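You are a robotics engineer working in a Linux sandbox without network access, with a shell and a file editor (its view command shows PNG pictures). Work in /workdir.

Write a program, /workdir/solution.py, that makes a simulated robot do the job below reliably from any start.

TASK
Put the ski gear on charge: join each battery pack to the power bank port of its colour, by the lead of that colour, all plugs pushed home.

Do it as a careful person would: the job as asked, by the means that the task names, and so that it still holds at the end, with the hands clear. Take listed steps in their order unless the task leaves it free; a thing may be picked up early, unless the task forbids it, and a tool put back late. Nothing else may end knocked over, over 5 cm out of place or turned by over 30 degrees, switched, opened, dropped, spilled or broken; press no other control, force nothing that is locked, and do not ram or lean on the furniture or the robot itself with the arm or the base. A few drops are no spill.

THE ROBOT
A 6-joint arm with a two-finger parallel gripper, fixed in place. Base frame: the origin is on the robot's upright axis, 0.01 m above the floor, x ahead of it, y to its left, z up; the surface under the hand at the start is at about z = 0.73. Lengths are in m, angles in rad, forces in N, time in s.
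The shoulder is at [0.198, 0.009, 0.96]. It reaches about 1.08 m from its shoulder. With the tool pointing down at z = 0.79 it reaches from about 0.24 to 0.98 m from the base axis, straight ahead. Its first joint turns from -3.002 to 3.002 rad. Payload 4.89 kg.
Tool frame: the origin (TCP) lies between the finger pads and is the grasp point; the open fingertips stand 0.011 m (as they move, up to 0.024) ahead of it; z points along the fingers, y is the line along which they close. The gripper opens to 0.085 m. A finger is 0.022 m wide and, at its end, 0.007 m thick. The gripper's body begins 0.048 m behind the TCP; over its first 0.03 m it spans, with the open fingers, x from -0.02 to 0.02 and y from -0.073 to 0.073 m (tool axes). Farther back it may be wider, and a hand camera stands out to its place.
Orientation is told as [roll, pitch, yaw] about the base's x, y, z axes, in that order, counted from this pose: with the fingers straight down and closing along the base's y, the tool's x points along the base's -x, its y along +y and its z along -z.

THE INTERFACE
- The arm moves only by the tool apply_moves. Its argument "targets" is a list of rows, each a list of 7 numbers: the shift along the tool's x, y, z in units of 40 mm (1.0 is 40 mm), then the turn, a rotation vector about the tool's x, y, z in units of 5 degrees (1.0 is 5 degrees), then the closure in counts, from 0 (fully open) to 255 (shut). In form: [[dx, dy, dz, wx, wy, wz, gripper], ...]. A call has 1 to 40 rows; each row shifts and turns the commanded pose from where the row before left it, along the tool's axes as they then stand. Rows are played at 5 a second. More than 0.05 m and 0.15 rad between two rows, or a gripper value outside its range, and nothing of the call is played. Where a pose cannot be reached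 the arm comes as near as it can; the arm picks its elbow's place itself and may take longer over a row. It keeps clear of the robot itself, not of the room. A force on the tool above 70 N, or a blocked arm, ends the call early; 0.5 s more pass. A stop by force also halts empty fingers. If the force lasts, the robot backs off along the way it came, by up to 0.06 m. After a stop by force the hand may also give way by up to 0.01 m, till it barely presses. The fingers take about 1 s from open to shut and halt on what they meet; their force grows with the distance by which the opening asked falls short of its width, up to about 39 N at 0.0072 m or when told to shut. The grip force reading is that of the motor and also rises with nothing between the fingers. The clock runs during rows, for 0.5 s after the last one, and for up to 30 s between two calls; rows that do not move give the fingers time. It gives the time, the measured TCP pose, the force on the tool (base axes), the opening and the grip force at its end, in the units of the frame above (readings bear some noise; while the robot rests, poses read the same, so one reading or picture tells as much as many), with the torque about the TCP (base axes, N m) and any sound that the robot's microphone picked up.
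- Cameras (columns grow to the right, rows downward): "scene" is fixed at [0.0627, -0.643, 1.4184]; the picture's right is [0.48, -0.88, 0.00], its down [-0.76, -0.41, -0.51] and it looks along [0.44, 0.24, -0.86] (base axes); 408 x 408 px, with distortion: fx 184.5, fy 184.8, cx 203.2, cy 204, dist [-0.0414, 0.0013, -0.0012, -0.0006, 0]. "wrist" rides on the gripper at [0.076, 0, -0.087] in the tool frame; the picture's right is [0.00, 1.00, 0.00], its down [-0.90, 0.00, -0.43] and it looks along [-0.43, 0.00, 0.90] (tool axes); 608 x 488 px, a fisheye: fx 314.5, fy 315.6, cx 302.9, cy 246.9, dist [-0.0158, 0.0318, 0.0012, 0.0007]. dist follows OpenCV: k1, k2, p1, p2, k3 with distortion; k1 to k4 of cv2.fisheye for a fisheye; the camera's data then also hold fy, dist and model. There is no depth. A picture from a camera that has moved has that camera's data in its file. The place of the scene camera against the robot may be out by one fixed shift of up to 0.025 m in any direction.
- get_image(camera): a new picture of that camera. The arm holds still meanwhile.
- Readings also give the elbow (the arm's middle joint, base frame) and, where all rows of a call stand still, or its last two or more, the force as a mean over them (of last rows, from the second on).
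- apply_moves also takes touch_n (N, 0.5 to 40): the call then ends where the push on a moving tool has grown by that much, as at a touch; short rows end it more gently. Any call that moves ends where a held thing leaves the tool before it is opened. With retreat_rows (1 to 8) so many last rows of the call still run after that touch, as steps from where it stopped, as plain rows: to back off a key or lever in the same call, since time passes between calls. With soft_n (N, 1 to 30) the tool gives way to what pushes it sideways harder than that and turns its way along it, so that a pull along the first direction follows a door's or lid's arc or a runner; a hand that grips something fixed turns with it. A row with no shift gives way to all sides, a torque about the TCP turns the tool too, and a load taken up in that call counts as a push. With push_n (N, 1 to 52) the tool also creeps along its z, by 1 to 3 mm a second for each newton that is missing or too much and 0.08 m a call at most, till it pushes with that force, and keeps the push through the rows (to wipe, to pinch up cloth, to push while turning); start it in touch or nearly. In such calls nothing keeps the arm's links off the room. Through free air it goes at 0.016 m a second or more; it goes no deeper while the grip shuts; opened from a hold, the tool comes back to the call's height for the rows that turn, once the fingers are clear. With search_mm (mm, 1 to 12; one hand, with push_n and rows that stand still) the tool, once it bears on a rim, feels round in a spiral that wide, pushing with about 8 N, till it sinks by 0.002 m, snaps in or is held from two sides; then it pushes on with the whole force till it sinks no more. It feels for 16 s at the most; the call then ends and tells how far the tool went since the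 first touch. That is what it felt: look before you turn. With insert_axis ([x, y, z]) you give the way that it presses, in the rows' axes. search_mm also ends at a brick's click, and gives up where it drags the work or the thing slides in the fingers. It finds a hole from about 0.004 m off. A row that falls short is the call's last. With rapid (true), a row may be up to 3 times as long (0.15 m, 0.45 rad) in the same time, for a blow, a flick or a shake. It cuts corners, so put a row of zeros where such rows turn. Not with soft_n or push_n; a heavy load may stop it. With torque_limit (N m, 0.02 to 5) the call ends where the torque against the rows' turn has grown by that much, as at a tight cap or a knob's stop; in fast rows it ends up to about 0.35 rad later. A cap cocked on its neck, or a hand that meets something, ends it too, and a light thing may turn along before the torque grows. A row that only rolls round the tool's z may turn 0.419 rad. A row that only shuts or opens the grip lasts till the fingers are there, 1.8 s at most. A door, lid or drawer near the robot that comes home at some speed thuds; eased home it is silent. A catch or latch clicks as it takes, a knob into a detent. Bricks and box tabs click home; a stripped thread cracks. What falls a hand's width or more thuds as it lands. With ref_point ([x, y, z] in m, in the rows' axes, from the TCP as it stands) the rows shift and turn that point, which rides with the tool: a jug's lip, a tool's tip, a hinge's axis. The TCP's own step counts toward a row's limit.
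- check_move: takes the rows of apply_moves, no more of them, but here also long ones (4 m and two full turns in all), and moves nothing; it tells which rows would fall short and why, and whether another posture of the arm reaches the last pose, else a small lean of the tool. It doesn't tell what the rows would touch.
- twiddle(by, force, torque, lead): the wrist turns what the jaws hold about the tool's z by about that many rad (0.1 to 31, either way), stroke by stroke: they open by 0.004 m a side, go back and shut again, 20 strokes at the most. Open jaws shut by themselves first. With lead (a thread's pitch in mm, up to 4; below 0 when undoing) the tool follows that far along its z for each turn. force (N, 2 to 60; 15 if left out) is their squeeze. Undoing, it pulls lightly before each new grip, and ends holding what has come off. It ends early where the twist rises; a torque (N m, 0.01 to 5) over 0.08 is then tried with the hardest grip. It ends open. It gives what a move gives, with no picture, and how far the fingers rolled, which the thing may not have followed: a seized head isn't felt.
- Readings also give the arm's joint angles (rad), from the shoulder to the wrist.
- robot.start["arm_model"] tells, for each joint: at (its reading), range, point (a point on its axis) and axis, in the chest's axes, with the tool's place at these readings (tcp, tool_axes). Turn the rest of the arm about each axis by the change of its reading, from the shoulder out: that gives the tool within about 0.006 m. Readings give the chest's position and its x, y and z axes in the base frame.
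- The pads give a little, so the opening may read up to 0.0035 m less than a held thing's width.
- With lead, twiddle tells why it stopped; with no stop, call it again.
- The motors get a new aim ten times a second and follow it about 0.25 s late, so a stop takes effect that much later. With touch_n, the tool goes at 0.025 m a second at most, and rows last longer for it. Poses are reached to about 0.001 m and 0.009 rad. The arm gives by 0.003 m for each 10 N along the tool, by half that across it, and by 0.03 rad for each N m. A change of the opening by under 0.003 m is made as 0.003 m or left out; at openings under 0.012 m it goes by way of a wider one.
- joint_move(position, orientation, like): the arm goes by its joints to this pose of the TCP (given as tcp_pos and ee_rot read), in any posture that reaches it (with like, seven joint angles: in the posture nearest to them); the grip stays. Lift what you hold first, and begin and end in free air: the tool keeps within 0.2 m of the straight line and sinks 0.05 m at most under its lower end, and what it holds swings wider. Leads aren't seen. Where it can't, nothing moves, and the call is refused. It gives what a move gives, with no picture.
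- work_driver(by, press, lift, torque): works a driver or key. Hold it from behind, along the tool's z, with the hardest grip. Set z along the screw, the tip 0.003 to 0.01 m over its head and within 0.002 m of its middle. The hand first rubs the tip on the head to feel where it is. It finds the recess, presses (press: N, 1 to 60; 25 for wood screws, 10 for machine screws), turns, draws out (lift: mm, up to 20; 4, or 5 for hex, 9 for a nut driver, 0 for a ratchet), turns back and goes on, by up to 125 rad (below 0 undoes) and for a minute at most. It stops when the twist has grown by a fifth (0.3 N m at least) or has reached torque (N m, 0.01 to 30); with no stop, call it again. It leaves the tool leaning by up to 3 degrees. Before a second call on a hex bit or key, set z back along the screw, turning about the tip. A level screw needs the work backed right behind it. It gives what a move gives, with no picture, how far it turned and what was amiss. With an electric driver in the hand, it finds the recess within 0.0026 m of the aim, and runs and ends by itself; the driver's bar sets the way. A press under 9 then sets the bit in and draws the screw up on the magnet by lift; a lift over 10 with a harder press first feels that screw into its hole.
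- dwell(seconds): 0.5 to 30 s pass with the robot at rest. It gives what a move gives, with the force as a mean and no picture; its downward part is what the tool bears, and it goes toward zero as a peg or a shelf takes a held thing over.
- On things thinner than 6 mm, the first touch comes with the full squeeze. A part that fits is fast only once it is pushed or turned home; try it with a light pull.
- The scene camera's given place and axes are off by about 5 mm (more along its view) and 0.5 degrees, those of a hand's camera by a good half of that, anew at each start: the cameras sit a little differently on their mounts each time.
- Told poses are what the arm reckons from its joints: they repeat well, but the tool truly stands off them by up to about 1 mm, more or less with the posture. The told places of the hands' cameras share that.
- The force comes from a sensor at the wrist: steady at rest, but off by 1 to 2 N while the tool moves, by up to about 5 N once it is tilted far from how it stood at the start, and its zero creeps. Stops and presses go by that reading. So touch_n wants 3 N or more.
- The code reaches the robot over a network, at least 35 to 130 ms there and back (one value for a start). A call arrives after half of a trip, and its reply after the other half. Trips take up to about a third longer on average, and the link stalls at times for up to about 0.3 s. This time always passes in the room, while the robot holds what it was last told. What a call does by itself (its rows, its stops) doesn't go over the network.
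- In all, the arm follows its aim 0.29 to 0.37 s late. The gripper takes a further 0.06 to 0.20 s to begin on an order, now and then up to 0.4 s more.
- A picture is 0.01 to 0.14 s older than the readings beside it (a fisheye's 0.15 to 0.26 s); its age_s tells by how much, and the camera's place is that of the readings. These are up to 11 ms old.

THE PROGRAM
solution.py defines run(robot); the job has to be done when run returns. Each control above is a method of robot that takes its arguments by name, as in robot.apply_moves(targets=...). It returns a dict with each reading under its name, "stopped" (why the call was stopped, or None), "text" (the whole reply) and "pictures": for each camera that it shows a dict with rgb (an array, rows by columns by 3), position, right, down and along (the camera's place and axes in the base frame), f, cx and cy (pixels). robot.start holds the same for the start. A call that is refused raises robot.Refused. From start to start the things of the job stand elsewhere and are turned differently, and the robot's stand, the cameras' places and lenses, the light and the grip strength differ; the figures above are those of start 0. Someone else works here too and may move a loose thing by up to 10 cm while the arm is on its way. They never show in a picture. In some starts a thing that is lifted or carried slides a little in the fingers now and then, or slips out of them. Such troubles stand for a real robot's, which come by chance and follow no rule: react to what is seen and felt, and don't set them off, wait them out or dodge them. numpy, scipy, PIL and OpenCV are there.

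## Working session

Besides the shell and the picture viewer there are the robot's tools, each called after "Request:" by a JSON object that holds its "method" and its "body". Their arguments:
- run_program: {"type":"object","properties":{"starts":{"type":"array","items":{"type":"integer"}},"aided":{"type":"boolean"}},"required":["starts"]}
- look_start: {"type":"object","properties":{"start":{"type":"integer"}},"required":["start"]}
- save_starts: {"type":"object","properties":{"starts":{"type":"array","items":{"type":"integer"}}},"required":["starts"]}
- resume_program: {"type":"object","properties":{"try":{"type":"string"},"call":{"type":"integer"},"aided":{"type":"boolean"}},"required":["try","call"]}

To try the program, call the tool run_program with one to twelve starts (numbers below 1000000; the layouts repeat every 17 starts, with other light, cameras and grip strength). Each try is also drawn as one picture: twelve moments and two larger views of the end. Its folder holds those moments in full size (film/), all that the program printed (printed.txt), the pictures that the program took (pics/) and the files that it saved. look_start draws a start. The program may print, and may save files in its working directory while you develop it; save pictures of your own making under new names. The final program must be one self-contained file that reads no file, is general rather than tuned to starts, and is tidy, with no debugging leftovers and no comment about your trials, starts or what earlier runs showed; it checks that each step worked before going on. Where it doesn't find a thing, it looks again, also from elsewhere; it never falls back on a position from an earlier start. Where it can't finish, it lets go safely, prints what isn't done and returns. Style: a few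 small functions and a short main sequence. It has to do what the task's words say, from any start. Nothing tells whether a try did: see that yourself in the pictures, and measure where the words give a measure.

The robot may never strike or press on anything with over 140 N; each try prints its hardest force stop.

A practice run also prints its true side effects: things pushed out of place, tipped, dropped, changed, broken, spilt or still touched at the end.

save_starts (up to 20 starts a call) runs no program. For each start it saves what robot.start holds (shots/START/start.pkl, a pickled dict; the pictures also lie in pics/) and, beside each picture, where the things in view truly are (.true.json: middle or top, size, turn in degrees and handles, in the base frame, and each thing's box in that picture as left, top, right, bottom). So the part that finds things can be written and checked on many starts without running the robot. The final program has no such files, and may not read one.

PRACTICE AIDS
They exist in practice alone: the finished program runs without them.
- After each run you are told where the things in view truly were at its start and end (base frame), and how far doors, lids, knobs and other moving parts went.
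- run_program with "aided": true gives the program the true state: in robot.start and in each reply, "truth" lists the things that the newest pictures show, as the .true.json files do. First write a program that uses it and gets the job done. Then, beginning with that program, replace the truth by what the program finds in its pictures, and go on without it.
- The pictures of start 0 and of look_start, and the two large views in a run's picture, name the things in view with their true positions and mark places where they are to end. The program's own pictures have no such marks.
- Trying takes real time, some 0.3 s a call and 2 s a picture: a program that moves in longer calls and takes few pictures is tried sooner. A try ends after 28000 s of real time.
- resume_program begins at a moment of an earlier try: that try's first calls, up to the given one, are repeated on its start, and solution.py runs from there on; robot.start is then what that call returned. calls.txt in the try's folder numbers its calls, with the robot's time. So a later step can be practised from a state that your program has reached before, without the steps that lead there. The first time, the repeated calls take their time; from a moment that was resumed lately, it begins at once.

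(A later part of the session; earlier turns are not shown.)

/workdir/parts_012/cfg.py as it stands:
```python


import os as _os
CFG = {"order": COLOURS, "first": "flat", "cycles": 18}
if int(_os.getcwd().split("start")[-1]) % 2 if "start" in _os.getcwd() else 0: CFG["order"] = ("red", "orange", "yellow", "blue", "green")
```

```bash
cd /workdir && cat parts/c_act.py; cat parts/z_debug.py parts/cfg.py build.sh
```

```text
# ---- Room for the hand

PLUG_GRIP = hand_pose((0, -0.0095, 0.0205), 0, LEAN)
CORD_GRIP = hand_pose((0, -0.002, FINGERTIP - 0.002), 0, 0.1)
HOLDS = (("flat", 0), ("round", 0), ("round", np.pi / 4), ("round", np.pi / 2))
FREE = 50


def within(points, low, high):
    return np.all((points > low) & (points < high), axis=-1)


def alike(one, other):
    return one == other or {one, other} == {"yellow", "orange"}


def level(pose):
    """The pose without its roll or a slight pitch, and not under the table."""
    x, y, z = pose[:3, 3]
    return frame((x, y, max(z, 0.0055)), x=np.arcsin(pose[2, 1]) * (abs(pose[2, 1]) > 0.05), z=heading_of(pose[:3, 1]))


def backed(hand, distance):
    return hand @ frame(-UP * distance)


def obstacles(scene, colour, pose, size):
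    """The points of the leads, but for those of one colour in a box, and the points of all that does not give way."""
    loose = np.vstack([cloud[~(within(carry(inv(pose), cloud), -size / 2, size / 2) & alike(colour, other))]
                       for other, cloud in scene.clouds.items()])
    loose = loose[loose[:, 1] + 0.5 * loose[:, 2] < -0.015]
    stiff = [lattice((-0.3, 0, 0), (0.3, 0, 0.1), 0.005), lattice((-0.3, -0.008, 0), (0.3, -0.008, 0.015), 0.005)]
    for socket in scene.seated.values():
        stiff += [socket + lattice((-0.008, -0.04, -0.006), (0.008, 0, 0.006), 0.004),
                  loose[norm(loose - socket + INWARD * 0.04, axis=1) < 0.03]]
    return loose, np.vstack(stiff)


def crowding(hand, opening, loose, stiff):
    """How much is in the way of a hand that comes down along its fingers."""
    def count(points, boxes):
        local = carry(inv(hand), points)
        local[:, 1] = abs(local[:, 1]) - opening / 2
        return sum(within(local, low, high).sum() for low, high in boxes)

    mouth = [((-0.012, -1, -1), (0.012, 0.007, 0.04)), ((-0.026, -1, -1), (0, -0.005, 0.04))]
    rest = [((-0.014, -1, -1), (0.014, 0.016, 0.02)), ((-0.02, -1, -1), (0.02, 0.045, -0.017)), ((0, -1, -1), (0.1, 0.025, -0.065))]
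    return count(loose, mouth) + 5 * count(stiff, mouth + rest)


def plug_crowding(scene, plug):
    others = obstacles(scene, plug.colour, plug.pose, np.add(BODY[plug.kind], (0.009, 0.022, 0.022)))
    return crowding(level(plug.pose) @ PLUG_GRIP, BODY[plug.kind][0] + 0.01, *others)


def free_place(scene, plug, wish):
    """A place near the wished one with room round it, within the reach of the plug's lead."""
    others = obstacles(scene, plug.colour, plug.pose @ frame(-INWARD * 0.06), np.array([0.026, 0.17, 0.03]))
    ends = [place - INWARD * 0.04 for (colour, _), place in scene.seated.items() if colour == plug.colour]

    def cost(place):
        strain = sum(max(norm(place - INWARD * 0.045 - end) - 0.23, 0) for end in ends)
        return crowding(frame(place) @ PLUG_GRIP, 0.04, *others) + 10000 * strain + 2000 * norm(place - wish)

    place = min(wish + lattice((-0.08, -0.02, 0), (0.08, 0.04, 0), 0.01), key=cost)
    return frame(place), cost(place)


def pinch_place(scene, plug, place):
    """The hand's poses that draw a plug to a place by its cord without sweeping through other cords."""
    raised = np.vstack([cloud[cloud[:, 2] > 0.016] for cloud in scene.clouds.values()])
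    raised, options = cKDTree(raised[:, :2]), []
    for number, pose in list(enumerate(follow_cord(scene.clouds[plug.colour], plug.pose, 0.15)))[3:]:
        goal = place @ frame(-INWARD * (0.023 + 0.005 * number))
        swept = raised.query_ball_point(np.linspace(pose[:2, 3], goal[:2, 3], 12)[3:], 0.015, return_length=True).max()
        near = crowding(pose @ CORD_GRIP, 0.014, *obstacles(scene, plug.colour, pose, np.array([0.012, 0.06, 0.024])))
        options.append((near + 3 * swept + 2 * number, pose @ CORD_GRIP, goal @ CORD_GRIP))
    debug("cord", [int(option[0]) for option in options])
    if not options:
        raise Failed("the cord is hidden")
    return min(options, key=lambda option: option[0])[1:]


# ---- Handling

def come_over(arm, hand, opening):
    arm.closure = 255 * (1 - opening / 0.0853)
    if not arm.move(frame(UP * 0.03) @ backed(hand, 0.09), backed(hand, 0.06)):
        raise Failed("the hand cannot get there")


def let_go(arm):
    """Open and lift; where a cord has caught on a finger, go down again and give it slack."""
    arm.open_to(max(arm.reading["gripper_width"], 0.006) + 0.007)
    for _ in range(4):
        low = arm.pose
        if arm.move(backed(low, 0.03), frame(UP * 0.05) @ backed(low, 0.06), step=0.005, touch_n=6) or not arm.reading["stopped"]:
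            return
        pull = arm.force * (1, 1, 0) + INWARD
        debug("FAILED snag", arm.force)
        arm.move(frame(UP * 0.003) @ low, step=0.005, touch_n=12)
        arm.shift(0.02 * pull / norm(pull), step=0.005, touch_n=6)


def pick_plug(arm, plug):
    """Grip a plug by its sides."""
    come_over(arm, level(plug.pose) @ PLUG_GRIP, BODY[plug.kind][0] + 0.01)
    again = fit_plug([arm.look()], plug, (0.002, 0.002, 0.0005, 0.02, 0.02, 0.1))
    debug("hover", again.misfit, (inv(plug.pose) @ again.pose)[:3, 3] * 1000)
    if again.misfit > max(0.3, plug.misfit + 0.15):
        raise Failed("the plug is no longer there")
    moved = apart(again.pose, plug.pose) > 0.0025 or abs(again.pose[:3, 1] @ plug.pose[:3, 0]) > 0.06
    hand = level(again.pose if moved else plug.pose) @ PLUG_GRIP
    if arm.move(backed(hand, 0.005), step=0.005, touch_n=4):
        arm.move(hand, step=0.001, touch_n=4)
    debug("down", (inv(hand) @ arm.pose)[:3, 3] * 1000, bool(arm.reading["stopped"]), arm.force)
    if apart(hand, arm.pose) > 0.004:
        raise Failed("something is under the fingers")
    if arm.reading["stopped"]:
        arm.shift(UP * 0.001)
    arm.open_to(0)
    debug("grip", arm.reading["gripper_width"], plug.kind)


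def lay_down(arm, place):
    hand = place @ PLUG_GRIP
    arm.move(backed(hand, max(arm.pose[2, 3] - hand[2, 3], 0.02)), step=0.01)
    arm.move(backed(hand, 0.002), step=0.005, touch_n=4)


def draw_plug(arm, scene, plug, place):
    """Take a hemmed-in plug by its cord and draw it to a place."""
    hand, goal = pinch_place(scene, plug, place)
    come_over(arm, hand, 0.014)
    if arm.move(backed(hand, 0.006), step=0.005, touch_n=4):
        arm.shift(-UP * 0.012, step=0.001, touch_n=3)
    arm.shift(UP * 0.001)
    arm.open_to(0)
    debug("pinched", arm.reading["gripper_width"], arm.pose[:3, 3] * 1000)
    arm.shift(UP * 0.008, step=0.005)
    if not arm.move(frame(UP * 0.006) @ goal, step=0.005, touch_n=4):
        back = (hand - arm.pose)[:3, 3] * (1, 1, 0)
        arm.shift(back * 0.02 / max(norm(back), 0.02), step=0.005)


def shift_plug(arm, scene, plug, place):
    debug("shift", plug.colour, plug.kind, debug_pose(plug.pose), "to", place[:2, 3] * 1000, "crowd", plug_crowding(scene, plug))
    if plug_crowding(scene, plug) > FREE:
        draw_plug(arm, scene, plug, place)
    else:
        pick_plug(arm, plug)
        arm.move(backed(arm.pose, 0.02), step=0.01)
        lay_down(arm, place)


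def check_held(arm, plug):
    """The plug with its pose in the hand. Only its front half shows against a clear ground."""
    view, width, meant = arm.look(), arm.reading["gripper_width"], arm.pose @ inv(PLUG_GRIP)
    view.unhidden[:], view.coloured[:] = True, False
    view.unhidden[:int(view.pixels(meant[:3, 3])[1])] = False
    ways = [fit_plug([view], Plug(plug.colour, kind, meant, roll), (0.002, 0, 0.003, 0, 0, 0)) for kind, roll in HOLDS
            if kind == plug.kind and abs(BODY[kind][0] * np.cos(roll) + BODY[kind][2] * np.sin(roll) - width) < 0.0008]
    if not ways:
        raise Failed("the plug is not in the fingers")
    seen = min(ways, key=lambda way: way.misfit)
    x, _, z = (inv(meant) @ seen.pose)[:3, 3]
    debug("held", seen.misfit, debug_pose(inv(meant) @ seen.pose), "true", debug_true(arm, seen))
    if seen.misfit > 0.25 or abs(z) > 0.0025:
        raise Failed("the plug sits askew")
    return replace(seen, pose=inv(PLUG_GRIP) @ frame((x, 0, z / 2)))


def relax(arm, idle):
    """Give way till the hand neither pushes nor pulls."""
    for _ in range(3):
        load = arm.force - idle
        if norm(load) > 2:
            arm.shift(load * (0.00012, 0.00027, 0.00018) - UP * load[1] * 0.00003, step=0.004)


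def push_home(arm):
    """Push in short steps, giving way sideways, till the plug has snapped in and goes no deeper."""
    heard, idle, friction = len(arm.sounds), arm.force, 0
    start = arm.pose[1, 3]
    for _ in range(16):
        x, y, z = arm.force - idle
        debug("   push", (arm.pose[1, 3] - start) * 1000, arm.force - idle, arm.sounds[heard:], arm.reading["torque"] @ arm.origin[:3, :3])
        if "snap" not in arm.sounds[heard:]:
            friction = -y
        if -y > min(max(friction + 8, 20), 36):
            break
        arm.play(arm.rows([frame((x * 0.00012, 0.002, z * 0.0002 - 0.0001)) @ arm.pose], 0.0011))
    relax(arm, idle)
    return "snap" in arm.sounds[heard:]


def insert(arm, plug, socket):
    before = frame((socket[0] - 0.05 * np.sign(socket[0]) * (plug.kind == "round"), -0.1, 0.06), x=-0.25)

    def hand(*offset):
        return frame(socket - INWARD * TIP + offset) @ inv(held.pose)

    for rise in (0, 0.0012, -0.0012):
        arm.move(before @ PLUG_GRIP, step=0.012)
        held = check_held(arm, plug)
        arm.move(hand(0, -0.025, 0.022), hand(0, -0.007, 0.02), hand(0, -0.005, rise), hand(0, -0.002, rise), step=0.008)
        debug("before", debug_true(arm, Plug(held.colour, held.kind, frame(socket - INWARD * TIP)), True), arm.force)
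        if push_home(arm):
            debug("after", debug_true(arm, Plug(held.colour, held.kind, frame(socket + INWARD * HOME)), True), arm.force)
            return
        arm.move(hand(0, -0.008, 0), hand(0, -0.012, 0.022), step=0.005)
    raise Failed("the plug did not go in")


def plug_in(arm, plug, socket):
    pick_plug(arm, plug)
    arm.move(backed(arm.pose, 0.06), step=0.01)
    try:
        insert(arm, plug, socket)
    except Failed:
        if arm.reading["gripper_width"] > 0.002:
            lay_down(arm, level(plug.pose))
        raise


def attempt(step, arm, *arguments):
    try:
        step(arm, *arguments)
    except Failed as failure:
        debug("FAILED", failure)
    let_go(arm)


# ---- The job

def lay_out(arm, sockets):
    """Lay the leads side by side, farther from the rack than the joined ones will reach."""
    lanes = {}
    for _ in range(7):
        scene = Scene(arm, sockets)
        plugs = [plug for colour in COLOURS for plug in find_plugs(scene, colour)]
        order = sorted(COLOURS, key=lambda colour: np.mean([plug.pose[0, 3] for plug in plugs if plug.colour == colour] or 0))
        lanes = lanes or dict(zip(order, np.linspace(-0.21, 0.19, len(order))))
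        moves = []
        for plug in plugs:
            wish = np.array([lanes[plug.colour] + (0.023 if plug.kind == "round" else -0.023), -0.165, 0.006])
            if norm(plug.pose[:3, 3] - wish) > 0.025 or plug.pose[1, 1] < 0.8:
                place, cost = free_place(scene, plug, wish)
                moves.append((cost + 3 * plug_crowding(scene, plug), plug, place))
        debug("astray", len(plugs), [(plug.colour[0] + plug.kind[0], int(cost)) for cost, plug, _ in moves])
        if not moves:
            return
        done = {}
        for cost, plug, place in sorted(moves, key=lambda move: move[0]):
            if not done or cost < 3 * FREE and plug.colour not in done and all(apart(place, other) > 0.035 for other in done.values()):
                done[plug.colour] = place
                attempt(shift_plug, arm, scene, plug, place)


def run(robot):
    arm = Arm(robot)
    sockets = survey_rack(arm)
    debug_rack(arm, sockets)
    lay_out(arm, sockets)
    tries = dict.fromkeys(COLOURS, 0)
    for _ in range(CFG["cycles"]):
        scene = Scene(arm, sockets)
        todo = [colour for colour in COLOURS if tries[colour] < 5 and any((colour, kind) not in scene.seated for kind in BODY)]
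        if not todo:
            break
        colour = max(todo, key=lambda colour: abs(sockets[colour, "round"][0]))
        tries[colour] += 1
        plugs = find_plugs(scene, colour)
        for plug in plugs:
            debug("==", colour, plug.kind, plug.misfit, debug_pose(plug.pose), "crowd", plug_crowding(scene, plug), "true", debug_true(arm, plug))
        if not plugs:
            debug("FAILED none found", colour)
            tries[colour] += 5
            continue
        plug = min(plugs, key=lambda plug: plug.kind[0] != CFG["first"][COLOURS.index(colour)])
        if plug_crowding(scene, plug) > FREE:
            place, _ = free_place(scene, plug, np.array([plug.pose[0, 3], -0.165, 0.006]))
            attempt(shift_plug, arm, scene, plug, place)
        else:
            attempt(plug_in, arm, plug, sockets[colour, plug.kind])
    print("seated", len(scene.seated))


import pickle as _pickle, time as _time
np.set_printoptions(precision=2, suppress=True, linewidth=200)
_LOG = []
_STATE = {"n": 0, "truth": {}, "live": False}


def debug(*a):
    line = f"[{_STATE['n']}] " + " ".join(f"{x:.4g}" if isinstance(x, float) else str(x) for x in a)
    if _STATE["live"]:
        open("log.txt", "a").write(line + "\n")
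    elif not _STATE.get("quiet"):
        print(line)


class _Spy:
    def __init__(self, robot):
        self._r = robot; self.start = robot.start; self.Refused = robot.Refused
        for t in robot.start.get("truth", []) or []: _STATE["truth"][t["name"]] = t

    def __getattr__(self, name):
        def call(**kw):
            r = getattr(self._r, name)(**kw)
            _STATE["n"] += 1
            for t in r.get("truth", []) or []: _STATE["truth"][t["name"]] = t
            if name == "get_image":
                _pickle.dump({"pic": r["pictures"][kw["camera"]], "truth": r.get("truth"), "reading": _STATE.get("last"), "note": _STATE.get("note")}, open(f"v{_STATE['n']:04d}.pkl", "wb"))
                debug("|picture", kw["camera"])
            elif name == "check_move":
                if "short" in r["text"]: debug("|check", r["text"][:140])
            else:
                _STATE["last"] = {k: v for k, v in r.items() if k not in ("pictures", "truth")}
                usual = ("time", "tcp_pos", "ee_rot", "contact_force", "torque", "gripper_width", "grasp_force", "joint", "elbow", "chest", "truth", "mean force")
                extra = [l for l in r["text"].split("\n") if not l.startswith(usual)]
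                debug("|" + name, len(kw.get("targets", [])), {k: v for k, v in kw.items() if k not in ("targets", "insert_axis")} or "", "t", r["time"], r["tcp_pos"], "F", r["contact_force"], "w", r["gripper_width"], r["grasp_force"], *[e[:90] for e in extra])
            if r.get("heard") and r["heard"] != "snap": debug("HEARD", r["heard"])
            return r
        return call


_run = run


def run(robot):
    _STATE["live"] = True; debug(_os.getcwd(), CFG)
    t, c = _time.time(), _time.process_time()
    try:
        _run(_Spy(robot))
    finally:
        debug("real", _time.time() - t, "cpu", _time.process_time() - c)


def debug_pose(pose):
    return f"{(pose[:3, 3] * 1000).round(1)}{Rotation.from_matrix(pose[:3, :3]).as_euler('yxz', degrees=True)[[1, 0, 2]].round()}".replace("  ", " ").replace("  ", " ")


def debug_true(arm, plug, look=False):
    if look: arm.look()
    t = _STATE["truth"].get(f"{plug.colour} {plug.kind} plug")
    if not t: return ""
    true = inv(arm.origin) @ frame(t["centre"], x=np.radians(t.get("tilt", 90) - 90), z=np.radians(t.get("yaw", 0))) @ frame((0, -0.001, 0))
    return debug_pose(inv(plug.pose) @ true)


def debug_rack(arm, sockets):
    _pickle.dump((arm.origin, sockets, arm.mount), open("rack.pkl", "wb"))


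def debug_scene(scene):
    _pickle.dump(scene.seated, open(f"s{_STATE['n']:04d}.pkl", "wb"))
    debug("scene", len(scene.seated))


import os as _os


import os as _os
CFG = {"first": "ffrrr", "cycles": 15}
if int(_os.getcwd().split("start")[-1]) % 2 if "start" in _os.getcwd() else 0: CFG["first"] = "frrff"
cd /workdir; cat parts/a_head.py parts/b_see.py parts/c_act.py parts/z_debug.py parts/cfg.py > solution.py; python -c "import solution"
```

```bash
cd /workdir/dev && ls && for f in data.py sm.py st.py lg.py scenes.py crop.py fp.py sv.py; do echo "#### $f"; cat $f; done
```

```text
a.png
ba0.py
base.py
cam.py
col.pkl
col.py
colfit.py
colplot.py
colstat.py
cov.py
crop.py
data.py
fp.py
grid.py
hs.py
hv.py
ih.py
lay.py
lg.py
m_scene0.png
m_scene1.png
m_wrist0.png
m_wrist1.png
masks.py
meas.py
miss.py
mont.py
scenes.py
sec.py
shape.py
show.py
sm.py
st.py
sv.py
t.py
tp.py
tr.py
#### data.py
import sys; sys.path.insert(0,'/workdir')
import glob,pickle,cv2,numpy as np, itertools
import solution as S
def runs(pat='00[69]*'):
    for d in sorted(glob.glob('/workdir/runs/'+pat)):
        try: rack,sockets,mount=pickle.load(open(d+'/rack.pkl','rb'))[:3]
        except Exception: continue
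        yield d,rack,sockets,mount,sorted(glob.glob(d+'/v*.pkl'))
def load(f): return pickle.load(open(f,'rb'))
def plugs(truth):
    return {tuple(t['name'].split()[:2]):(S.frame(t['centre'],z=np.radians(t['yaw']))@S.frame((0,-0.001,0))) for t in truth or [] if t['name'].endswith('plug')}
PAL={'blue':(255,80,0),'green':(0,200,0),'yellow':(0,255,255),'orange':(0,140,255),'red':(0,0,220)}
def overlay(v,plug,half=40,k=3):
    c=v.pixels(plug.pose[:3,3]).round().astype(int)
    g=np.stack(np.meshgrid((np.arange(2*half*k)+.5)/k-.5-half+c[0],(np.arange(2*half*k)+.5)/k-.5-half+c[1]),-1).astype(np.float32)
    im=cv2.remap(v.rgb[...,::-1].astype(np.uint8),g,None,cv2.INTER_CUBIC)
    m=cv2.remap((v.masks[plug.colour]*150+v.unhidden*40+v.coloured*40).astype(np.uint8),g,None,cv2.INTER_NEAREST); m=np.dstack([m]*3)
    d=S.beyond_plug(v,plug.kind,plug.pose,g.reshape(-1,2)).reshape(g.shape[:2])
    im[abs(d)<.17]=(0,0,0); m[abs(d)<.2]=(0,0,255)
    return np.vstack([im,m])
import re
def tool(r,rack):
    rd=r['reading']; return np.linalg.inv(rack)@S.frame(rd['tcp_pos'],x=rd['ee_rot'][0],y=rd['ee_rot'][1],z=rd['ee_rot'][2])@S.frame(y=np.pi)
def true_pose(t,rack): return np.linalg.inv(rack)@S.frame(t['centre'],x=np.radians(t['tilt']-90),z=np.radians(t['yaw']))@S.frame((0,-0.001,0))
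def tagged(pat,tag):
    """pictures whose call number carries the tag in the log; with nearest true plug"""
    for d,rack,sockets,mount,fs in runs(pat):
        for l in open(d+'/log.txt'):
            m=re.match(r'\[(\d+)\] '+tag+' ',l)
            if not m: continue
            r=load(f'{d}/v{int(m[1]):04d}.pkl'); T=tool(r,rack); c=S.carry(T,(0,0,.075 if tag=='hover' else .02))
            ts=[t for t in r['truth'] or [] if t['name'].endswith('plug') and 'tilt' in t and 'yaw' in t]
            if not ts: continue
            t=min(ts,key=lambda t:np.linalg.norm(true_pose(t,rack)[:3,3]-c))
            yield d.split('/')[-1]+':'+m[1],S.View(r['pic'],rack,mount),T,S.Plug(*t['name'].split()[:2],true_pose(t,rack))
class Sc: pass
def scenes(pat,which=None):
    for d,rack,sockets,mount,fs in runs(pat):
        ss=sorted(glob.glob(d+'/s[0-9]*.pkl'))
        for i,s in enumerate(ss):
            n=int(s[-8:-4])
            if which is not None and i not in which and i-len(ss) not in which and n not in which: continue
            rs=[load(f) for f in [f for f in fs if int(f[-8:-4])<=n][-7:]]
            sc=Sc(); sc.views=[S.View(r['pic'],rack,mount) for r in rs]; sc.seated=load(s); sc.clouds=S.carve(sc.views); sc.sockets=sockets
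            sc.truth={tuple(t['name'].split()[:2]):true_pose(t,rack) for r in rs for t in r['truth'] or [] if t['name'].endswith('plug') and 'tilt' in t and 'yaw' in t}
            sc.name=d.split('/')[-1]+':'+str(n)
            yield sc
#### sm.py
import sys,re,glob
num=lambda s:[float(x) for x in re.findall(r'-?\d+\.?\d*(?:e-?\d+)?',s)]
for d in sorted(glob.glob('/workdir/runs/'+sys.argv[1]),key=lambda d:int(d.split('start')[-1])):
    out=[]
    for l in open(d+'/log.txt'):
        m=re.match(r'\[(\d+)\] +(\S+) (.*)',l)
        if not m: continue
        w=m[3].split()
        if m[2]=='scene': out.append(f'|{m[1]}')
        elif m[2]=='astray' and w[0]!='10': out.append(f'only{w[0]}')
        elif m[2]=='shift': out.append(f'>{w[0][0]}{w[1][0]}'+(f'({w[-1]})' if float(w[-1])>50 else ''))
        elif m[2]=='==': c=int(w[w.index('crowd')+1]); out.append(f'{w[0][0]}{w[1][0]}'+(f'({c})' if c>30 else ''))
        elif m[2]=='before': out.append('.')
        elif m[2]=='after': out.append('IN')
        elif m[2] in('FAILED','HEARD'): out.append('<'+m[3].replace('the plug ','')[:26]+'>')
        elif m[2]=='real': out.append('cpu'+w[-1])
        elif 'out of reach' in l: out.append('R!')
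    print(d.split('start')[-1]+':',' '.join(out).replace(' . IN','+').replace(' |','|'))
#### st.py
import sys,re,glob,numpy as np
num=lambda s:[float(x) for x in re.findall(r'-?\d+\.?\d*(?:e-?\d+)?',s)]
for d in sorted(glob.glob('/workdir/runs/'+sys.argv[1])):
    out=[];cur=None
    for l in open(d+'/log.txt'):
        m=re.match(r'\[(\d+)\] +(\S+) (.*)',l)
        if not m: continue
        if m[2]=='grip': cur={'n':m[1],'k':m[3].split()[1][0],'p':[], 'tries':0}; out.append(cur)
        elif cur is not None and m[2] in('held','before','after'):
            cur.setdefault(m[2],num(m[3])); cur['tries']+=m[2]=='before'
            if m[2]=='before': cur['p']=[]
        elif cur is not None and m[2]=='push' and 'snap' not in l: cur['p'].append(-num(m[3])[2])
    out=[c for c in out if 'before' in c and c['p']]
    print(d.split('start')[-1],'z',' '.join(f"{c['held'][3]:.1f}"+(f"/{c['held'][3]+c['held'][9]:.1f}" if len(c['held'])>9 and len(sys.argv)>2 else '')+'!'*(c['tries']-1) for c in out),'F',' '.join(f"{max(c['p']):.0f}" for c in out))
#### lg.py
import sys,re,glob
# compact log: lg.py run [from] [to] [regex]
d=glob.glob('/workdir/runs/'+sys.argv[1])[0]; a=int(sys.argv[2]) if len(sys.argv)>2 else 0; b=int(sys.argv[3]) if len(sys.argv)>3 else 1e9
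pat=sys.argv[4] if len(sys.argv)>4 else '.'
acc=''
for l in open(d+'/log.txt'):
    m=re.match(r'\[(\d+)\] (.*)',l)
    if not m or '|' in l or not a<=int(m[1])<=b: continue
    p=re.match(r'\s+push (\S+) \[\s*(\S+)\s+(\S+)\s+(\S+)\s*\] ?(.*)',m[2])
    if p: acc+=f' {float(p[1]):.1f}/{-float(p[3]):.0f}'+('*' if 'snap' in p[5] else ''); last=p; continue
    if acc:
        if re.search(pat,'push'): print('   push',acc,'Fxz',last[2],last[4])
        acc=''
    if m[2].startswith(('cord','scene')) or not re.search(pat,m[2]): continue
    print(re.sub(r'(\d)\.([ \]])',r'\1\2',re.sub(r' +',' ',l.rstrip())).replace('[ ','[')[:170])
#### scenes.py
# usage: scenes.py run view_index cols scale [scene indices]
import sys,glob,pickle,cv2,numpy as np
ims=[]
for a in sys.argv[4:]:
    r,ii=a.split(':'); d=glob.glob('/workdir/runs/'+r)[0]; ss=sorted(glob.glob(d+'/s0*.pkl')+glob.glob(d+'/s1*.pkl')); rack=pickle.load(open(d+'/rack.pkl','rb'))[0]
    vs=sorted(glob.glob(d+'/v*.pkl'))
    for i in ii.split(','):
        n=int(ss[int(i)][-8:-4]) if abs(int(i))<25 else int(i)
        fs=[f for f in vs if int(f[-8:-4])<=n][-7:]; ps=[pickle.load(open(f,'rb'))['pic'] for f in fs]
        ps.sort(key=lambda p:(np.linalg.inv(rack)@np.append(p['position'],1))[0])
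        for k in sys.argv[1]:
            im=ps[int(k)]['rgb'][20:320,30:578,::-1].copy(); s=float(sys.argv[3]); im=cv2.resize(im,None,fx=s,fy=s,interpolation=cv2.INTER_AREA if s<1 else cv2.INTER_CUBIC)
            cv2.putText(im,f'{d.split("start")[1]}:{n}',(5,15),0,.5,(255,255,255),2); ims.append(im)
cols=int(sys.argv[2])
while len(ims)%cols: ims.append(ims[0]*0)
cv2.imwrite('/workdir/dev/a.png',np.vstack([np.hstack(ims[j:j+cols]) for j in range(0,len(ims),cols)]))
#### crop.py
# crop.py cols scale box run:n,n ...
import sys,glob,pickle,cv2,numpy as np
cols,s=int(sys.argv[1]),float(sys.argv[2]); x0,y0,x1,y1=eval(sys.argv[3]); ims=[]
for a in sys.argv[4:]:
    r,ii=a.split(':'); d=glob.glob('/workdir/runs/'+r)[0]
    for i in ii.split(','):
        f=[f for f in sorted(glob.glob(d+'/v*.pkl')) if int(f[-8:-4])<=int(i)][-1]
        im=pickle.load(open(f,'rb'))['pic']['rgb'][y0:y1,x0:x1,::-1]; im=cv2.resize(im,None,fx=s,fy=s,interpolation=cv2.INTER_AREA if s<1 else cv2.INTER_CUBIC)
        cv2.putText(im,f'{d.split("start")[1]}:{int(f[-8:-4])}',(5,15),0,.5,(255,255,255),2); ims.append(im)
while len(ims)%cols: ims.append(ims[0]*0)
cv2.imwrite('/workdir/dev/a.png',np.vstack([np.hstack(ims[j:j+cols]) for j in range(0,len(ims),cols)]))
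#### fp.py
from data import *
import time
from scipy.spatial import cKDTree
n=0;T=0;errs=[];seat=[[],[]]
for sc in scenes(sys.argv[1],eval(sys.argv[2])):
    for k,p in sc.sockets.items():
        if k in sc.truth:
            is_in=np.linalg.norm(sc.truth[k][:3,3]-p-S.INWARD*S.HOME)<.006
            seat[int(is_in)].append(int((np.linalg.norm(sc.clouds[k[0]]-p+S.INWARD*.032,axis=1)<.005).sum()))
    for c in S.COLOURS:
        t=time.process_time(); ps=S.find_plugs(sc,c); T+=time.process_time()-t; n+=1
        for k in S.BODY:
            if (c,k) in sc.seated or (c,k) not in sc.truth: continue
            tr=sc.truth[c,k]; p=[p for p in ps if p.kind==k]
            if not p: print(sc.name,c,k,'MISS',S.debug_pose(tr)); continue
            e=np.linalg.inv(p[0].pose)@tr; errs.append(p[0].misfit)
            if np.linalg.norm(e[:3,3])>.004 or abs(S.heading_of(e[:3,1]))>.12: print(sc.name,c,k,f'{p[0].misfit:.2f}',S.debug_pose(e))
print(len(errs),np.median(errs),'time',T/n,'unseated',sorted(seat[0])[-8:],'seated',sorted(seat[1])[:8])
#### sv.py
from data import *
class Fake(S.Arm):
    def __init__(s,fs): s.fs=iter(fs[1:]); s.origin=s.mount=np.eye(4); s.told_camera=np.eye(4)
    pose=S.frame((.2,-.4,1))
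    def move(s,*a,**k): return True
    def look(s): return S.View(load(next(s.fs))['pic'],s.origin,s.mount)
import time
for d,rack,sockets,mount,fs in runs(sys.argv[1]):
    a=Fake(fs); t=time.time()
    try:
        so=S.survey_rack(a); p=np.array(list(so.values()))*1000
        print(d[-8:],(p[:,0]-[-6.2,-40.2,27.8,61.8,95.8,-252.2,-187.2,-122.2,242.8,177.8]).round(1),abs(p[:,1]).max().round(1),abs(p[:,2]-45).max().round(1),round(time.time()-t,1))
    except Exception as e: print(d,repr(e))
```

```bash
cd /workdir/dev && python sm.py '013*'; df -h /workdir | tail -1; du -sh ../runs
```

```text
0: |32 >rf >or >gr >bf >yr|96 >rr >of >gf >br <something is under the fin> >yf <is no longer there>|149 >gr >br|184|198 rf rr+|238 rr+|279 gf gr+|320 gf+|360 of or+|403 or+|444 br bf+|483 bf(32)+|523 yr yf(435)+|563 yf(421) >yf(421)|586 yf+|626 cpu61.32
1: R!|32 >rf >or >gr >yr >bf R!|96 >rr >of >yf >br >gf R!|160 R!|174 rr rf <sits askew> R!|201 rr rf+ R!|241 rr+ R!|284 gf gr+ R!|324 gr+ R!|366 of or+ R!|408 of(43)+ R!|448 br(272) bf(928) >bf(928) R!|471 bf br(39) .+ R!|530 br <something is under the fin> R!|550 br+ R!|590 yr yf+ R!|632 yf(35)+ R!|675 cpu56.52
4: |32 >rr >yr >bf >gr >or|96 >rf >yf >br >of >gf|160|174 rr rf+|217 rr+|259 gf gr+|299 gf+|340 or of+|381 or+|423 bf br+|464 bf+|505 yr yf+|546 yf(38)+|586 cpu49.77
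5: |32 >rr >or >gr >yf >br|96 >rf >of >yr >gf|150 >yf(715)|173|187 rr rf+|227 rr+|268 gr gf+|308 gr+|349 of or+|389 of(34)+|429 br bf+|469 br(153) >br(153)|492 br+|532 yr yf+|571 yf(62) >yf(62)|594 yf <is not in the fingers>|620 yf <is not in the fingers>|646 yf(33) <is not in the fingers>|672 cpu66.17
10: |34 >rr >yr >gf >bf >of|99 >gr >br >yf >or >rf <is no longer there>|157 >yr|182|196 rf rr+|237 rr+|278 gr gf+|317 gf .+|374 of or+|416 or+|456 bf br+|495 bf+|534 yr yf+|575 yf+|615 cpu57.68
11: R!|32 >rf >or >bf >yf >gr R!|96 >of >yr >br R!|140 >rr(123) R!|163 >bf(203) R!|186 >br(248) R!|209 >br(293) R!|232 >br(267) R!|255 rr rf+ R!|296 rr+ R!|337 gr gf+ R!|377 gr+ R!|418 of or+ R!|458 <none found green> R!|472 of(60) >of(60) R!|495 of(80) >of(80) R!|518 of(297) >of(297) R!|541 of(272) >of(272) R!|564 bf(267) br >bf(267) R!|588 bf br(62)+ R!|629 br(107) >br(107) R!|653 br+ R!|694 yr yf+ cpu86.22
12: R! R!|32 >gf >rf >yr >br R! R!|86 >rr >gr >br >yf R! R!|140 >bf >yr R! R!|174 >br(234) R! R!|197 >br(228) R! R!|220 >br(235) R! R!|243 >br(212) R! R!|266 rr rf+ R! R!|306 rr . R! R! R! R! . R! R! . R! R! R! <did not go in> R! R!|402 rr . R! R! R! . R! R! R! R! . R! R! R! <did not go in> R! R!|498 rr R! <the hand cannot get there> R! R!|515 rr R! <the hand cannot get there> R! R!|532 gr gf(240)+ R! R!|571 gf(32)+ R! R!|610 or of+ R! R!|650 or . .+ R! R!|735 bf br(188) >br(188) R! R!|758 br bf+ R! R!|798 bf+ R! R!|837 yr(165) yf(264) >yr(165) R! R!|860 yr yf+ R! R!|901 yf <is not in the fingers> cpu85.85
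13: R!|32 >or >yr >gf >br R!|86 >or >bf >gr R!|130 >of R!|154 >rr(326) R!|177 >yf(791) R!|200 >yr(418) R!|223 >yr R! <the hand cannot get there> R! R!|240 rr rf(803) >rf(803) <the cord is hidden> R!|256 rr rf(811) >rf(811) <the cord is hidden> R! R!|272 rr rf(838) >rf(838) <the cord is hidden> R!|288 rr rf(887) >rf(887) <the cord is hidden> R! R!|304 rr rf(841) >rf(841) <the cord is hidden> R!|320 gr gf+ R!|360 gr+ R!|402 <none found green> R!|416 of or+ R!|456 of+ R!|496 bf br(69)+ R!|537 br(237) >br(237) R!|560 <none found orange> R!|574 br+ R!|614 yr(325) yf(1128) >yr(325) cpu87.57
14: R!|32 >of >yr >gr >br >rf R!|96 >bf >yf >rr R!|140 >gf <something is under the fin> R!|160 >gf R!|184 R!|198 rr rf+ R!|240 rr+ R!|281 gr gf+ R!|320 gf+ R!|360 of or+ R!|400 or+ R!|440 br(65) bf >br(65) R!|463 br bf+ R!|502 bf(70) >bf(70) R!|525 bf+ R!|565 yr yf(305)+ R!|606 <none found yellow> R!|620 cpu67.21
15: |32 >rr >or >yr >bf >gf|96 >rf >of >br >yf >gr|160|174 rr rf+|215 rr . <sits askew>|264 rr . <sits askew>|314 rr . <sits askew>|364 rr(54) >rr(54)|387 gr gf+|427 gr+|467 <none found green>|481 of or+|522 of(75) >of(75)|545 of(62) >of(62)|568 of(56) >of(56)|591 of(406) >of(406)|614 br bf(836) >bf(836)|637 br bf(127) >bf(127) cpu61.84
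/dev/vda        252G  6.5G   75G   8% /
5.0G	../runs
```

```bash
cd /workdir/dev && python scenes.py 3 3 0.9 '013*t0:0,3,-1' '013*t11:0,3,7' '013*t13:0,3,7'
```

```text
(no output)
```

View /workdir/dev/a.png

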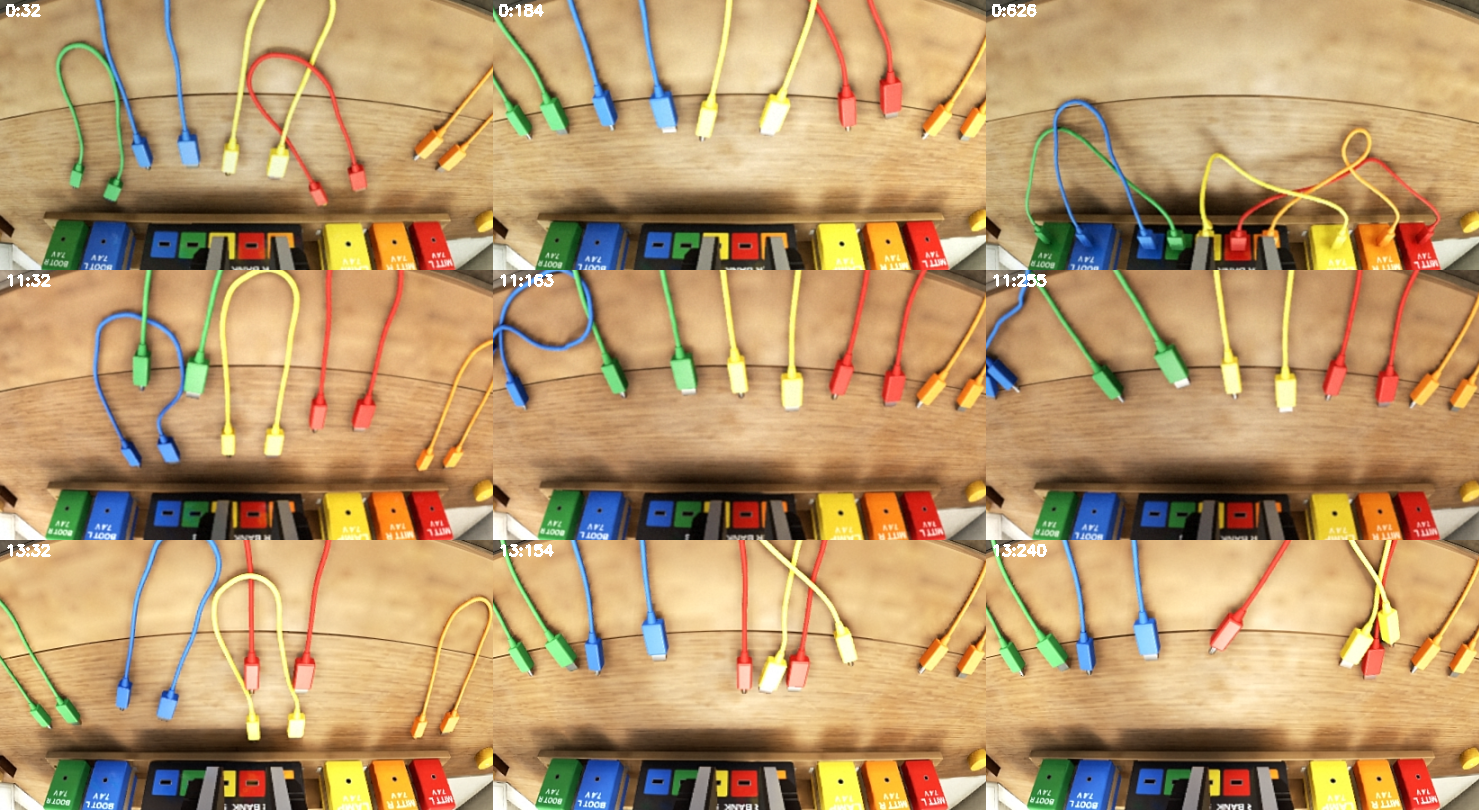

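```bash
cd /workdir/dev && for s in 15 1 10; do echo "# $s"; python lg.py "013*t$s" 170 900 'push|held|FAILED|before' | cut -c1-150 | head -40; done
```

```text
# 15
[182] held 0.04559 [0.4 0 0 ][0 0 0] true [-0.9 -2.4 -0.4][0 0 -0]
[184] before [-0.7 -4.5 -0.6][0 0 -0] [-0.36 0.82 1.6 ]
   push  0.0/-0 2.0/0 4.0/-0 5.0/3 6.2/5 7.5/8 8.5/12 8.7/15 12.3/12* 13.4/15* 13.5/19* 13.6/26* Fxz 2.22 2.3
[223] held 0.07057 [0.6 0 0.7][0 0 -0] true [-1.6 0.1 -1.5][-12 14 -87]
[225] before [-0 -4.6 -1.7][1 0 99] [0.68 -5.95 3.2 ]
   push  0.0/-0 0.0/4 0.1/10 0.2/14 0.3/20 0.4/25 0.5/29 1.1/32 2.5/32 4.9/32 6.9/32 8.9/32 11.1/32 13.2/32 14.5/34 14.6/39 Fxz 3.39 2.5
[246] held 0.1709 [0.2 0 -6.6][0 0 -0] true [-1.3 -13.7 8.7][-23 15 -84]
[248] FAILED the plug sits askew
[272] held 0.06936 [0.5 -0 0.1][0 0 -0] true [-1.8 0.7 -0.7][-17 15 -87]
[274] before [-1.9 -3.8 -0.6][-4 0 -86] [0.32 -7.13 2.8 ]
   push  0.0/-0 0.1/6 0.2/10 0.3/14 0.4/19 0.6/24 0.6/28 0.9/31 3.1/31 5.7/31 8.0/30 10.6/29 12.5/28 15.0/26 15.1/32 15.1/36 Fxz 2.37 3.4
[296] held 0.3671 [0.1 0 -10 ][0 0 -0] true [-1.7 -11.5 12.7][-38 18 -78]
[298] FAILED the plug sits askew
[322] held 0.07567 [0.4 0 1 ][0 0 0] true [-1.7 0.4 -0.5][-15 15 -88]
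[324] before [-1.9 -3.4 1.3][-1 0 -110] [2.07 -9.83 6.9 ]
   push  0.0/-0 0.0/4 0.1/9 0.3/13 0.3/17 0.4/23 0.6/28 1.6/29 3.4/29 5.2/29 7.4/29 9.2/29 11.3/29 13.6/29 14.5/32 14.6/36 Fxz 2.26 0.8
[346] held 0.1355 [0.3 -0 -4 ][0 -0 0] true [-2.1 -13.6 6.3][-14 15 -86]
[348] FAILED the plug sits askew
[395] held 0.05076 [0.4 0 -0.4][0 -0 0] true [-1.2 -2.3 -0.5][0 -0 0]
[397] before [-1.5 -4.5 -0.7][0 0 -0] [-0.47 0.63 1.3 ]
   push  0.0/-0 2.3/-0 3.9/1 5.2/3 6.3/5 7.5/8 8.7/12 11.0/9 12.7/9* 12.9/14* 13.0/22* Fxz 1.72 2.1
[435] held 0.0653 [0.5 -0 -0.1][0 -0 -0] true [-1 -1.6 -0.9][-1 -0 0]
[437] before [-0.3 -3.7 -0.1][-1 0 -0] [-0.76 0.84 1.3 ]
   push  0.0/-0 2.1/-0 3.6/1 4.5/5 4.8/11 5.1/18 9.6/9 11.2/9 12.5/10* 12.6/17* 12.7/21* Fxz -0.26 2.6
[467] FAILED none found green
[489] held 0.1076 [0.3 -0 1 ][0 -0 -0] true [-0.5 -1 -1.1][-1 -0 -0]
[491] before [-0.6 -3.6 -0.3][0 0 -0] [-0.48 0.43 1.5 ]
   push  0.0/-0 2.2/0 3.8/3 4.4/6 5.6/8 6.3/12 6.7/13 7.7/16 11.1/16* 11.8/19* 11.9/22* 11.9/29* Fxz 3.76 1.5
# 1
[183] held 0.03171 [-0.4 0 -2.5][0 0 0] true [0.3 -0 -2.2][0 -0 -0]
[185] FAILED the plug sits askew
[209] held 0.03499 [-0.5 0 0.2][0 0 -0] true [0.8 -1.3 -1.6][0 0 0]
[211] before [0.2 -3.1 -1.5][0 0 0] [1.24 -0.39 0.2 ]
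   push  0.0/-0 2.3/0 3.9/3 5.2/6 5.7/9 6.1/14 7.8/14 9.6/14 12.3/12* 12.3/16* 12.4/23* Fxz 2.99 1.7
[249] held 0.05749 [-0.2 0 0.2][0 0 -0] true [-1.3 1.2 -1.8][-14 15 -89]
[251] before [-0.4 -1 -0.9][0 0 -86] [1.5 -1.07 0.6 ]
   push  0.0/-0 1.3/-0 3.1/1 4.2/4 5.1/8 6.2/9 7.0/13 7.4/17 7.7/19 8.5/23 12.4/16* 12.5/23* 12.5/28* 12.6/33* Fxz 5.05 1.4
[292] held 0.04758 [-0.5 -0 0.6][0 0 -0] true [0.6 -0.8 -1.6][0 0 -0]
[294] before [-0.1 -2.8 -0.7][0 0 0] [1.05 -1.71 0.1 ]
   push  0.0/-0 1.1/-0 3.2/1 4.3/4 5.0/8 6.1/10 7.2/13 10.3/10* 11.3/13* 11.3/18* 11.4/23* Fxz 1.98 1.8
[332] held 0.05427 [-0.3 0 0.2][0 0 0] true [0.3 -0.5 -1.6][0 -0 -0]
[334] before [0.6 -3.2 -1.9][0 0 0] [0.78 -0.93 -0.1 ]
   push  0.0/-0 1.8/-0 3.8/1 4.8/4 4.9/10 5.2/15 5.6/19 9.0/16 9.4/20 12.9/16* 13.5/20* 13.5/26* 13.6/32* Fxz 2.14 2.3
[374] held 0.06792 [-0.6 0 -0.9][0 0 -0] true [1.1 -0.9 -1.9][1 0 -0]
[376] before [0.8 -3.1 -1.8][2 0 0] [1.03 -1.42 0.9 ]
   push  0.0/-0 2.3/-1 3.3/2 4.4/6 4.5/9 6.8/12 7.1/15 7.6/19 8.1/22 12.1/17* 12.2/20* 12.4/28* 12.5/31* Fxz 3.87 3.1
[416] held 0.06576 [-0.8 -0 -0.9][0 -0 -0] true [0.3 -1.8 -0.5][-3 -0 0]
[418] before [0.3 -3.4 -0.4][-3 0 1] [0.98 -0.82 0.1 ]
   push  0.0/-0 2.0/-0 3.5/2 4.8/3 6.0/8 6.5/10 7.3/13 11.3/10* 11.6/15* 11.7/20* 11.7/25* Fxz 0.68 1.
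[479] held 0.1734 [-0.6 0 -1.5][0 0 0] true [0.3 -2.7 -0.5][-3 -0 0]
[481] before [-1 -5.3 -2.4][-3 0 1] [2.09 -0.92 0.1 ]
   push  0.0/-0 2.0/-0 4.1/0 4.5/4 4.6/10 4.8/17 5.0/23 5.1/27 5.3/32 5.7/36 6.0/41 Fxz 0.29 4.3
[497] held 0.1932 [-0.7 0 -1.5][0 -0 -0] true [0.6 -3 -0.2][-3 0 0]
[499] before [-0.1 -4.2 -0.4][-3 0 0] [1.66 -0.66 -0.4 ]
   push  0.0/-0 1.9/-0 3.4/-0 5.2/3 6.1/5 7.1/8 8.0/10 9.1/14 10.9/15 13.2/14* 13.4/18* 13.4/27* Fxz 1.84 2.9
[534] FAILED something is under the fingers
[558] held 0.1676 [-0.5 0 0.2][0 0 0] true [-0.1 -0.7 -1.4][-1 -0 -0]
[560] before [0.1 -3.2 -1.8][-1 0 0] [1.85 -0.44 0 ]
   push  0.0/-0 2.3/0 4.0/1 4.4/7 4.8/12 5.4/14 9.4/10 11.5/9 13.5/11* 13.6/18* 13.6/22* Fxz 1.81 2.4
[598] held 0.0474 [-0.4 -0 0.3][0 -0 -0] true [0.5 -0.6 -2 ][0 -0 -1]
[600] before [-0.1 -2.3 -1.8][0 0 0] [1.22 -0.19 0.2 ]
   push  0.0/-0 2.2/-0 3.4/3 4.4/6 4.5/11 6.4/11 7.1/15 7.6/19 8.4/22 12.4/18* 12.4/22* 12.5/29* 12.6/34* Fxz 2.29 1.2
[640] held 0.04693 [0 0 -0.1][0 0 0] true [-0.6 -1.2 -1.5][0 -0 -0]
[642] before [-0.5 -3.2 -2.6][4 -0 0] [1.32 -0.18 1.1 ]
   push  0.0/-0 1.7/-0 3.5/2 4.1/5 5.2/7 5.3/12 7.0/15 7.1/18 8.5/22 8.6/28 12.3/22* 12.4/28* 12.5/32* 12.7/37* Fxz -0.23 3.3
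# 10
[204] held 0.05889 [0.1 -0 -0.8][0 -0 0] true [-0.5 -1.4 -0.2][0 0 -1]
[206] before [-0.6 -3.4 -0.3][0 0 -1] [-0.78 1.18 -0.1 ]
   push  0.0/-0 2.1/1 3.4/-0 4.9/3 5.8/6 6.7/12 7.8/13 8.6/16 12.1/10* 13.2/14* 13.2/20* 13.3/27* Fxz 1.95 1.8
[245] held 0.06731 [-0.3 -0 0.7][0 0 0] true [-1.2 1.3 0.5][-14 15 -88]
[247] before [-0.2 -0.5 0.5][0 0 154] [-1.07 1.75 -0.3 ]
   push  0.0/-0 1.9/0 3.6/3 4.2/5 5.2/10 6.6/12 7.1/14 7.9/17 10.0/15 12.1/16* 12.1/21* 12.2/26* Fxz 2.72 0.3
[286] held 0.09398 [0.1 0 0.3][0 -0 0] true [-0.8 -1.2 -0.6][0 0 0]
[288] before [-1.1 -2.3 -0.9][0 0 0] [-1.11 1.56 -0.1 ]
   push  0.0/-0 2.0/1 2.7/3 3.1/10 3.5/14 8.0/8 9.5/8 11.4/8* 11.6/13* 11.7/20* Fxz 1.98 2.8
[325] held 0.05093 [-0 0 -2][0 0 -0] true [0.2 0.2 -0.8][-1 -0 0]
[327] before [0.2 -1.4 -2.2][-1 0 0] [-0.77 1.69 -0.1 ]
   push  0.0/-0 1.9/1 1.9/6 2.1/12 2.2/19 2.2/25 2.3/27 2.4/33 3.1/38 Fxz 1.01 2.7
[341] held 0.05752 [0.2 0 -1.3][0 -0 0] true [-0.7 1.3 -1.6][1 -0 0]
[343] before [-0.8 -1.2 -1.2][1 -0 0] [-0.72 1.48 -0.1 ]
   push  0.0/-0 1.8/1 3.0/4 3.6/7 4.4/10 5.5/13 6.5/17 6.7/21 11.0/14* 11.2/21* 11.3/26* 11.4/33* Fxz 2.01 1.
[382] held 0.09349 [0.1 0 -0.6][0 -0 0] true [-0 -1 -0.6][4 0 0]
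[384] before [-0 -2.8 -1.2][4 0 -1] [-1.28 1.7 -0.1 ]
   push  0.0/-0 2.2/1 3.5/3 4.0/6 5.3/8 5.5/14 7.0/16 8.0/20 8.1/25 11.9/20* 12.2/24* 12.3/30* 12.4/34* Fxz 0.57 2.
[424] held 0.1102 [0.1 0 -1.4][0 0 -0] true [-1.1 0.6 1 ][-17 15 -85]
[426] before [-1 -1.2 -0.1][-4 0 -84] [-1.21 1.58 -0.1 ]
   push  0.0/-0 2.6/0 3.1/4 3.9/8 4.0/12 7.3/9 8.3/11 8.7/16 10.6/16 11.4/20* 11.6/24* Fxz 1.87 2.7
[464] held 0.07861 [0.2 0 0.7][0 -0 -0] true [-0 0.4 -0.8][-0 -0 0]
[466] before [-0.4 -1.4 -1.5][0 0 0] [-1.01 1.54 0.1 ]
   push  0.0/-0 2.2/0 2.8/5 3.0/10 4.0/15 7.2/10 9.9/9 11.4/9* 11.8/16* 11.8/23* Fxz 1.2 2.8
[503] held 0.06647 [-0.2 0 0.2][0 0 0] true [-0.1 -0.1 -0.9][0 -0 0]
[505] before [-0.3 -2.2 -0.2][0 0 0] [-1.25 1.38 -0.1 ]
   push  0.0/-0 2.2/1 3.2/3 4.7/7 5.2/9 6.0/13 8.1/12 10.8/9* 11.2/14* 11.3/22* Fxz 1.36 2.
[543] held 0.0748 [0.2 -0 -0.7][0 0 0] true [-0.6 0.6 -0.1][0 -1 0]
[545] before [-0.6 -2 -1.3][0 0 0] [-1.21 1.07 0 ]
   push  0.0/-0 2.0/-1 3.0/2 3.4/8 3.9/13 6.9/9 8.0/13 9.7/12 11.9/13* 12.0/17* 12.0/22* Fxz 0.67 1.6
[583] held 0.07781 [0.1 0 -0.9][0 -0 -0] true [-0 -0.4 -0.2][0 0 -1]
[585] before [0.1 -3.6 -0.2][1 0 -1] [-1.29 1.19 0 ]
   push  0.0/-0 2.4/-0 4.2/-0 4.9/3 5.9/6 7.0/8 7.8/12 10.9/9 12.6/9* 12.7/14* 12.8/20* Fxz 2.21 1.2
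```

```bash
cd /workdir/runs && grep -l search_mm */log.txt | head -30; grep -h search_mm */log.txt | cut -c1-330 | head -24
```

```text
007_start4/log.txt
[32] |apply_moves 10 {'push_n': 30, 'search_mm': 4} t 50.3 [0.1683, -0.6483, 0.8093] F [-0.8, 2.5, 1.0] w 0.0168 38.2 stopped in row 10: it sank and bears again, or is held from two sides; the commanded pose is now the measured one the tool went since the first touch: [-0.0031, -0.0073, 0.0023] heard: snap stopped in row 10: it 
[49] |apply_moves 10 {'push_n': 30, 'search_mm': 4} t 76.8 [0.0895, -0.6296, 0.8082] F [-1.8, 0.5, -1.0] w 0.0132 37.7 stopped in row 10: it sank and bears again, or is held from two sides; the commanded pose is now the measured one the tool went since the first touch: [-0.003, -0.0089, 0.0014] heard: snap stopped in row 10: it 
[66] |apply_moves 10 {'push_n': 30, 'search_mm': 4} t 105.6 [0.2014, -0.6581, 0.8104] F [-0.9, 1.5, -1.3] w 0.0168 38.1 stopped in row 10: it sank and bears again, or is held from two sides; the commanded pose is now the measured one the tool went since the first touch: [-0.0031, -0.0085, 0.0029] heard: snap stopped in row 10: i
[83] |apply_moves 10 {'push_n': 30, 'search_mm': 4} t 132.6 [0.0265, -0.6138, 0.8089] F [-1.5, 1.7, 1.3] w 0.0128 37.8 stopped in row 10: it sank and bears again, or is held from two sides; the commanded pose is now the measured one the tool went since the first touch: [-0.0016, -0.0066, 0.0012] heard: snap stopped in row 10: it
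[100] |apply_moves 10 {'push_n': 30, 'search_mm': 4} t 162.9 [0.2354, -0.6657, 0.8106] F [-1.1, 1.1, 0.5] w 0.0168 38.2 stopped in row 10: it sank and bears again, or is held from two sides; the commanded pose is now the measured one the tool went since the first touch: [-0.0031, -0.0098, 0.0027] stopped in row 10: it sank and b
[117] |apply_moves 10 {'push_n': 30, 'search_mm': 4} t 199.1 [0.3821, -0.6994, 0.8118] F [-0.2, 0.6, 0.1] w 0.0128 38.5 stopped in row 10: it sank and bears again, or is held from two sides; the commanded pose is now the measured one the tool went since the first touch: [-0.0014, -0.0069, 0.0043] stopped in row 10: it sank and b
[134] |apply_moves 10 {'push_n': 30, 'search_mm': 4} t 229.7 [0.3005, -0.6831, 0.8086] F [-0.5, 4.3, -0.9] w 0.0172 37.1 stopped in row 10: it sank and bears again, or is held from two sides; the commanded pose is now the measured one the tool went since the first touch: [-0.0025, -0.0086, 0.0019] heard: snap stopped in row 10: 
[151] |apply_moves 10 {'push_n': 30, 'search_mm': 4} t 270.3 [0.4417, -0.7205, 0.8214] F [6.3, 4.3, 2.0] w 0 31.1  the tool went since the first touch: [-0.0018, 0.0005, 0.0043]
[168] |apply_moves 10 {'push_n': 30, 'search_mm': 4} t 309.9 [0.2725, -0.6795, 0.8101] F [1.7, 2.5, 0.1] w 0.0172 37.9 stopped in row 10: it sank and bears again, or is held from two sides; the commanded pose is now the measured one the tool went since the first touch: [0.0016, -0.0163, 0.0032] stopped in row 10: it sank and bea
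[185] |apply_moves 10 {'push_n': 30, 'search_mm': 4} t 348.3 [0.5078, -0.7332, 0.8089] F [1.0, 0.7, -0.4] w 0.0128 37.8 stopped in row 10: it sank and bears again, or is held from two sides; the commanded pose is now the measured one the tool went since the first touch: [-0.0009, -0.0078, 0.0018] heard: snap stopped in row 10: i
```

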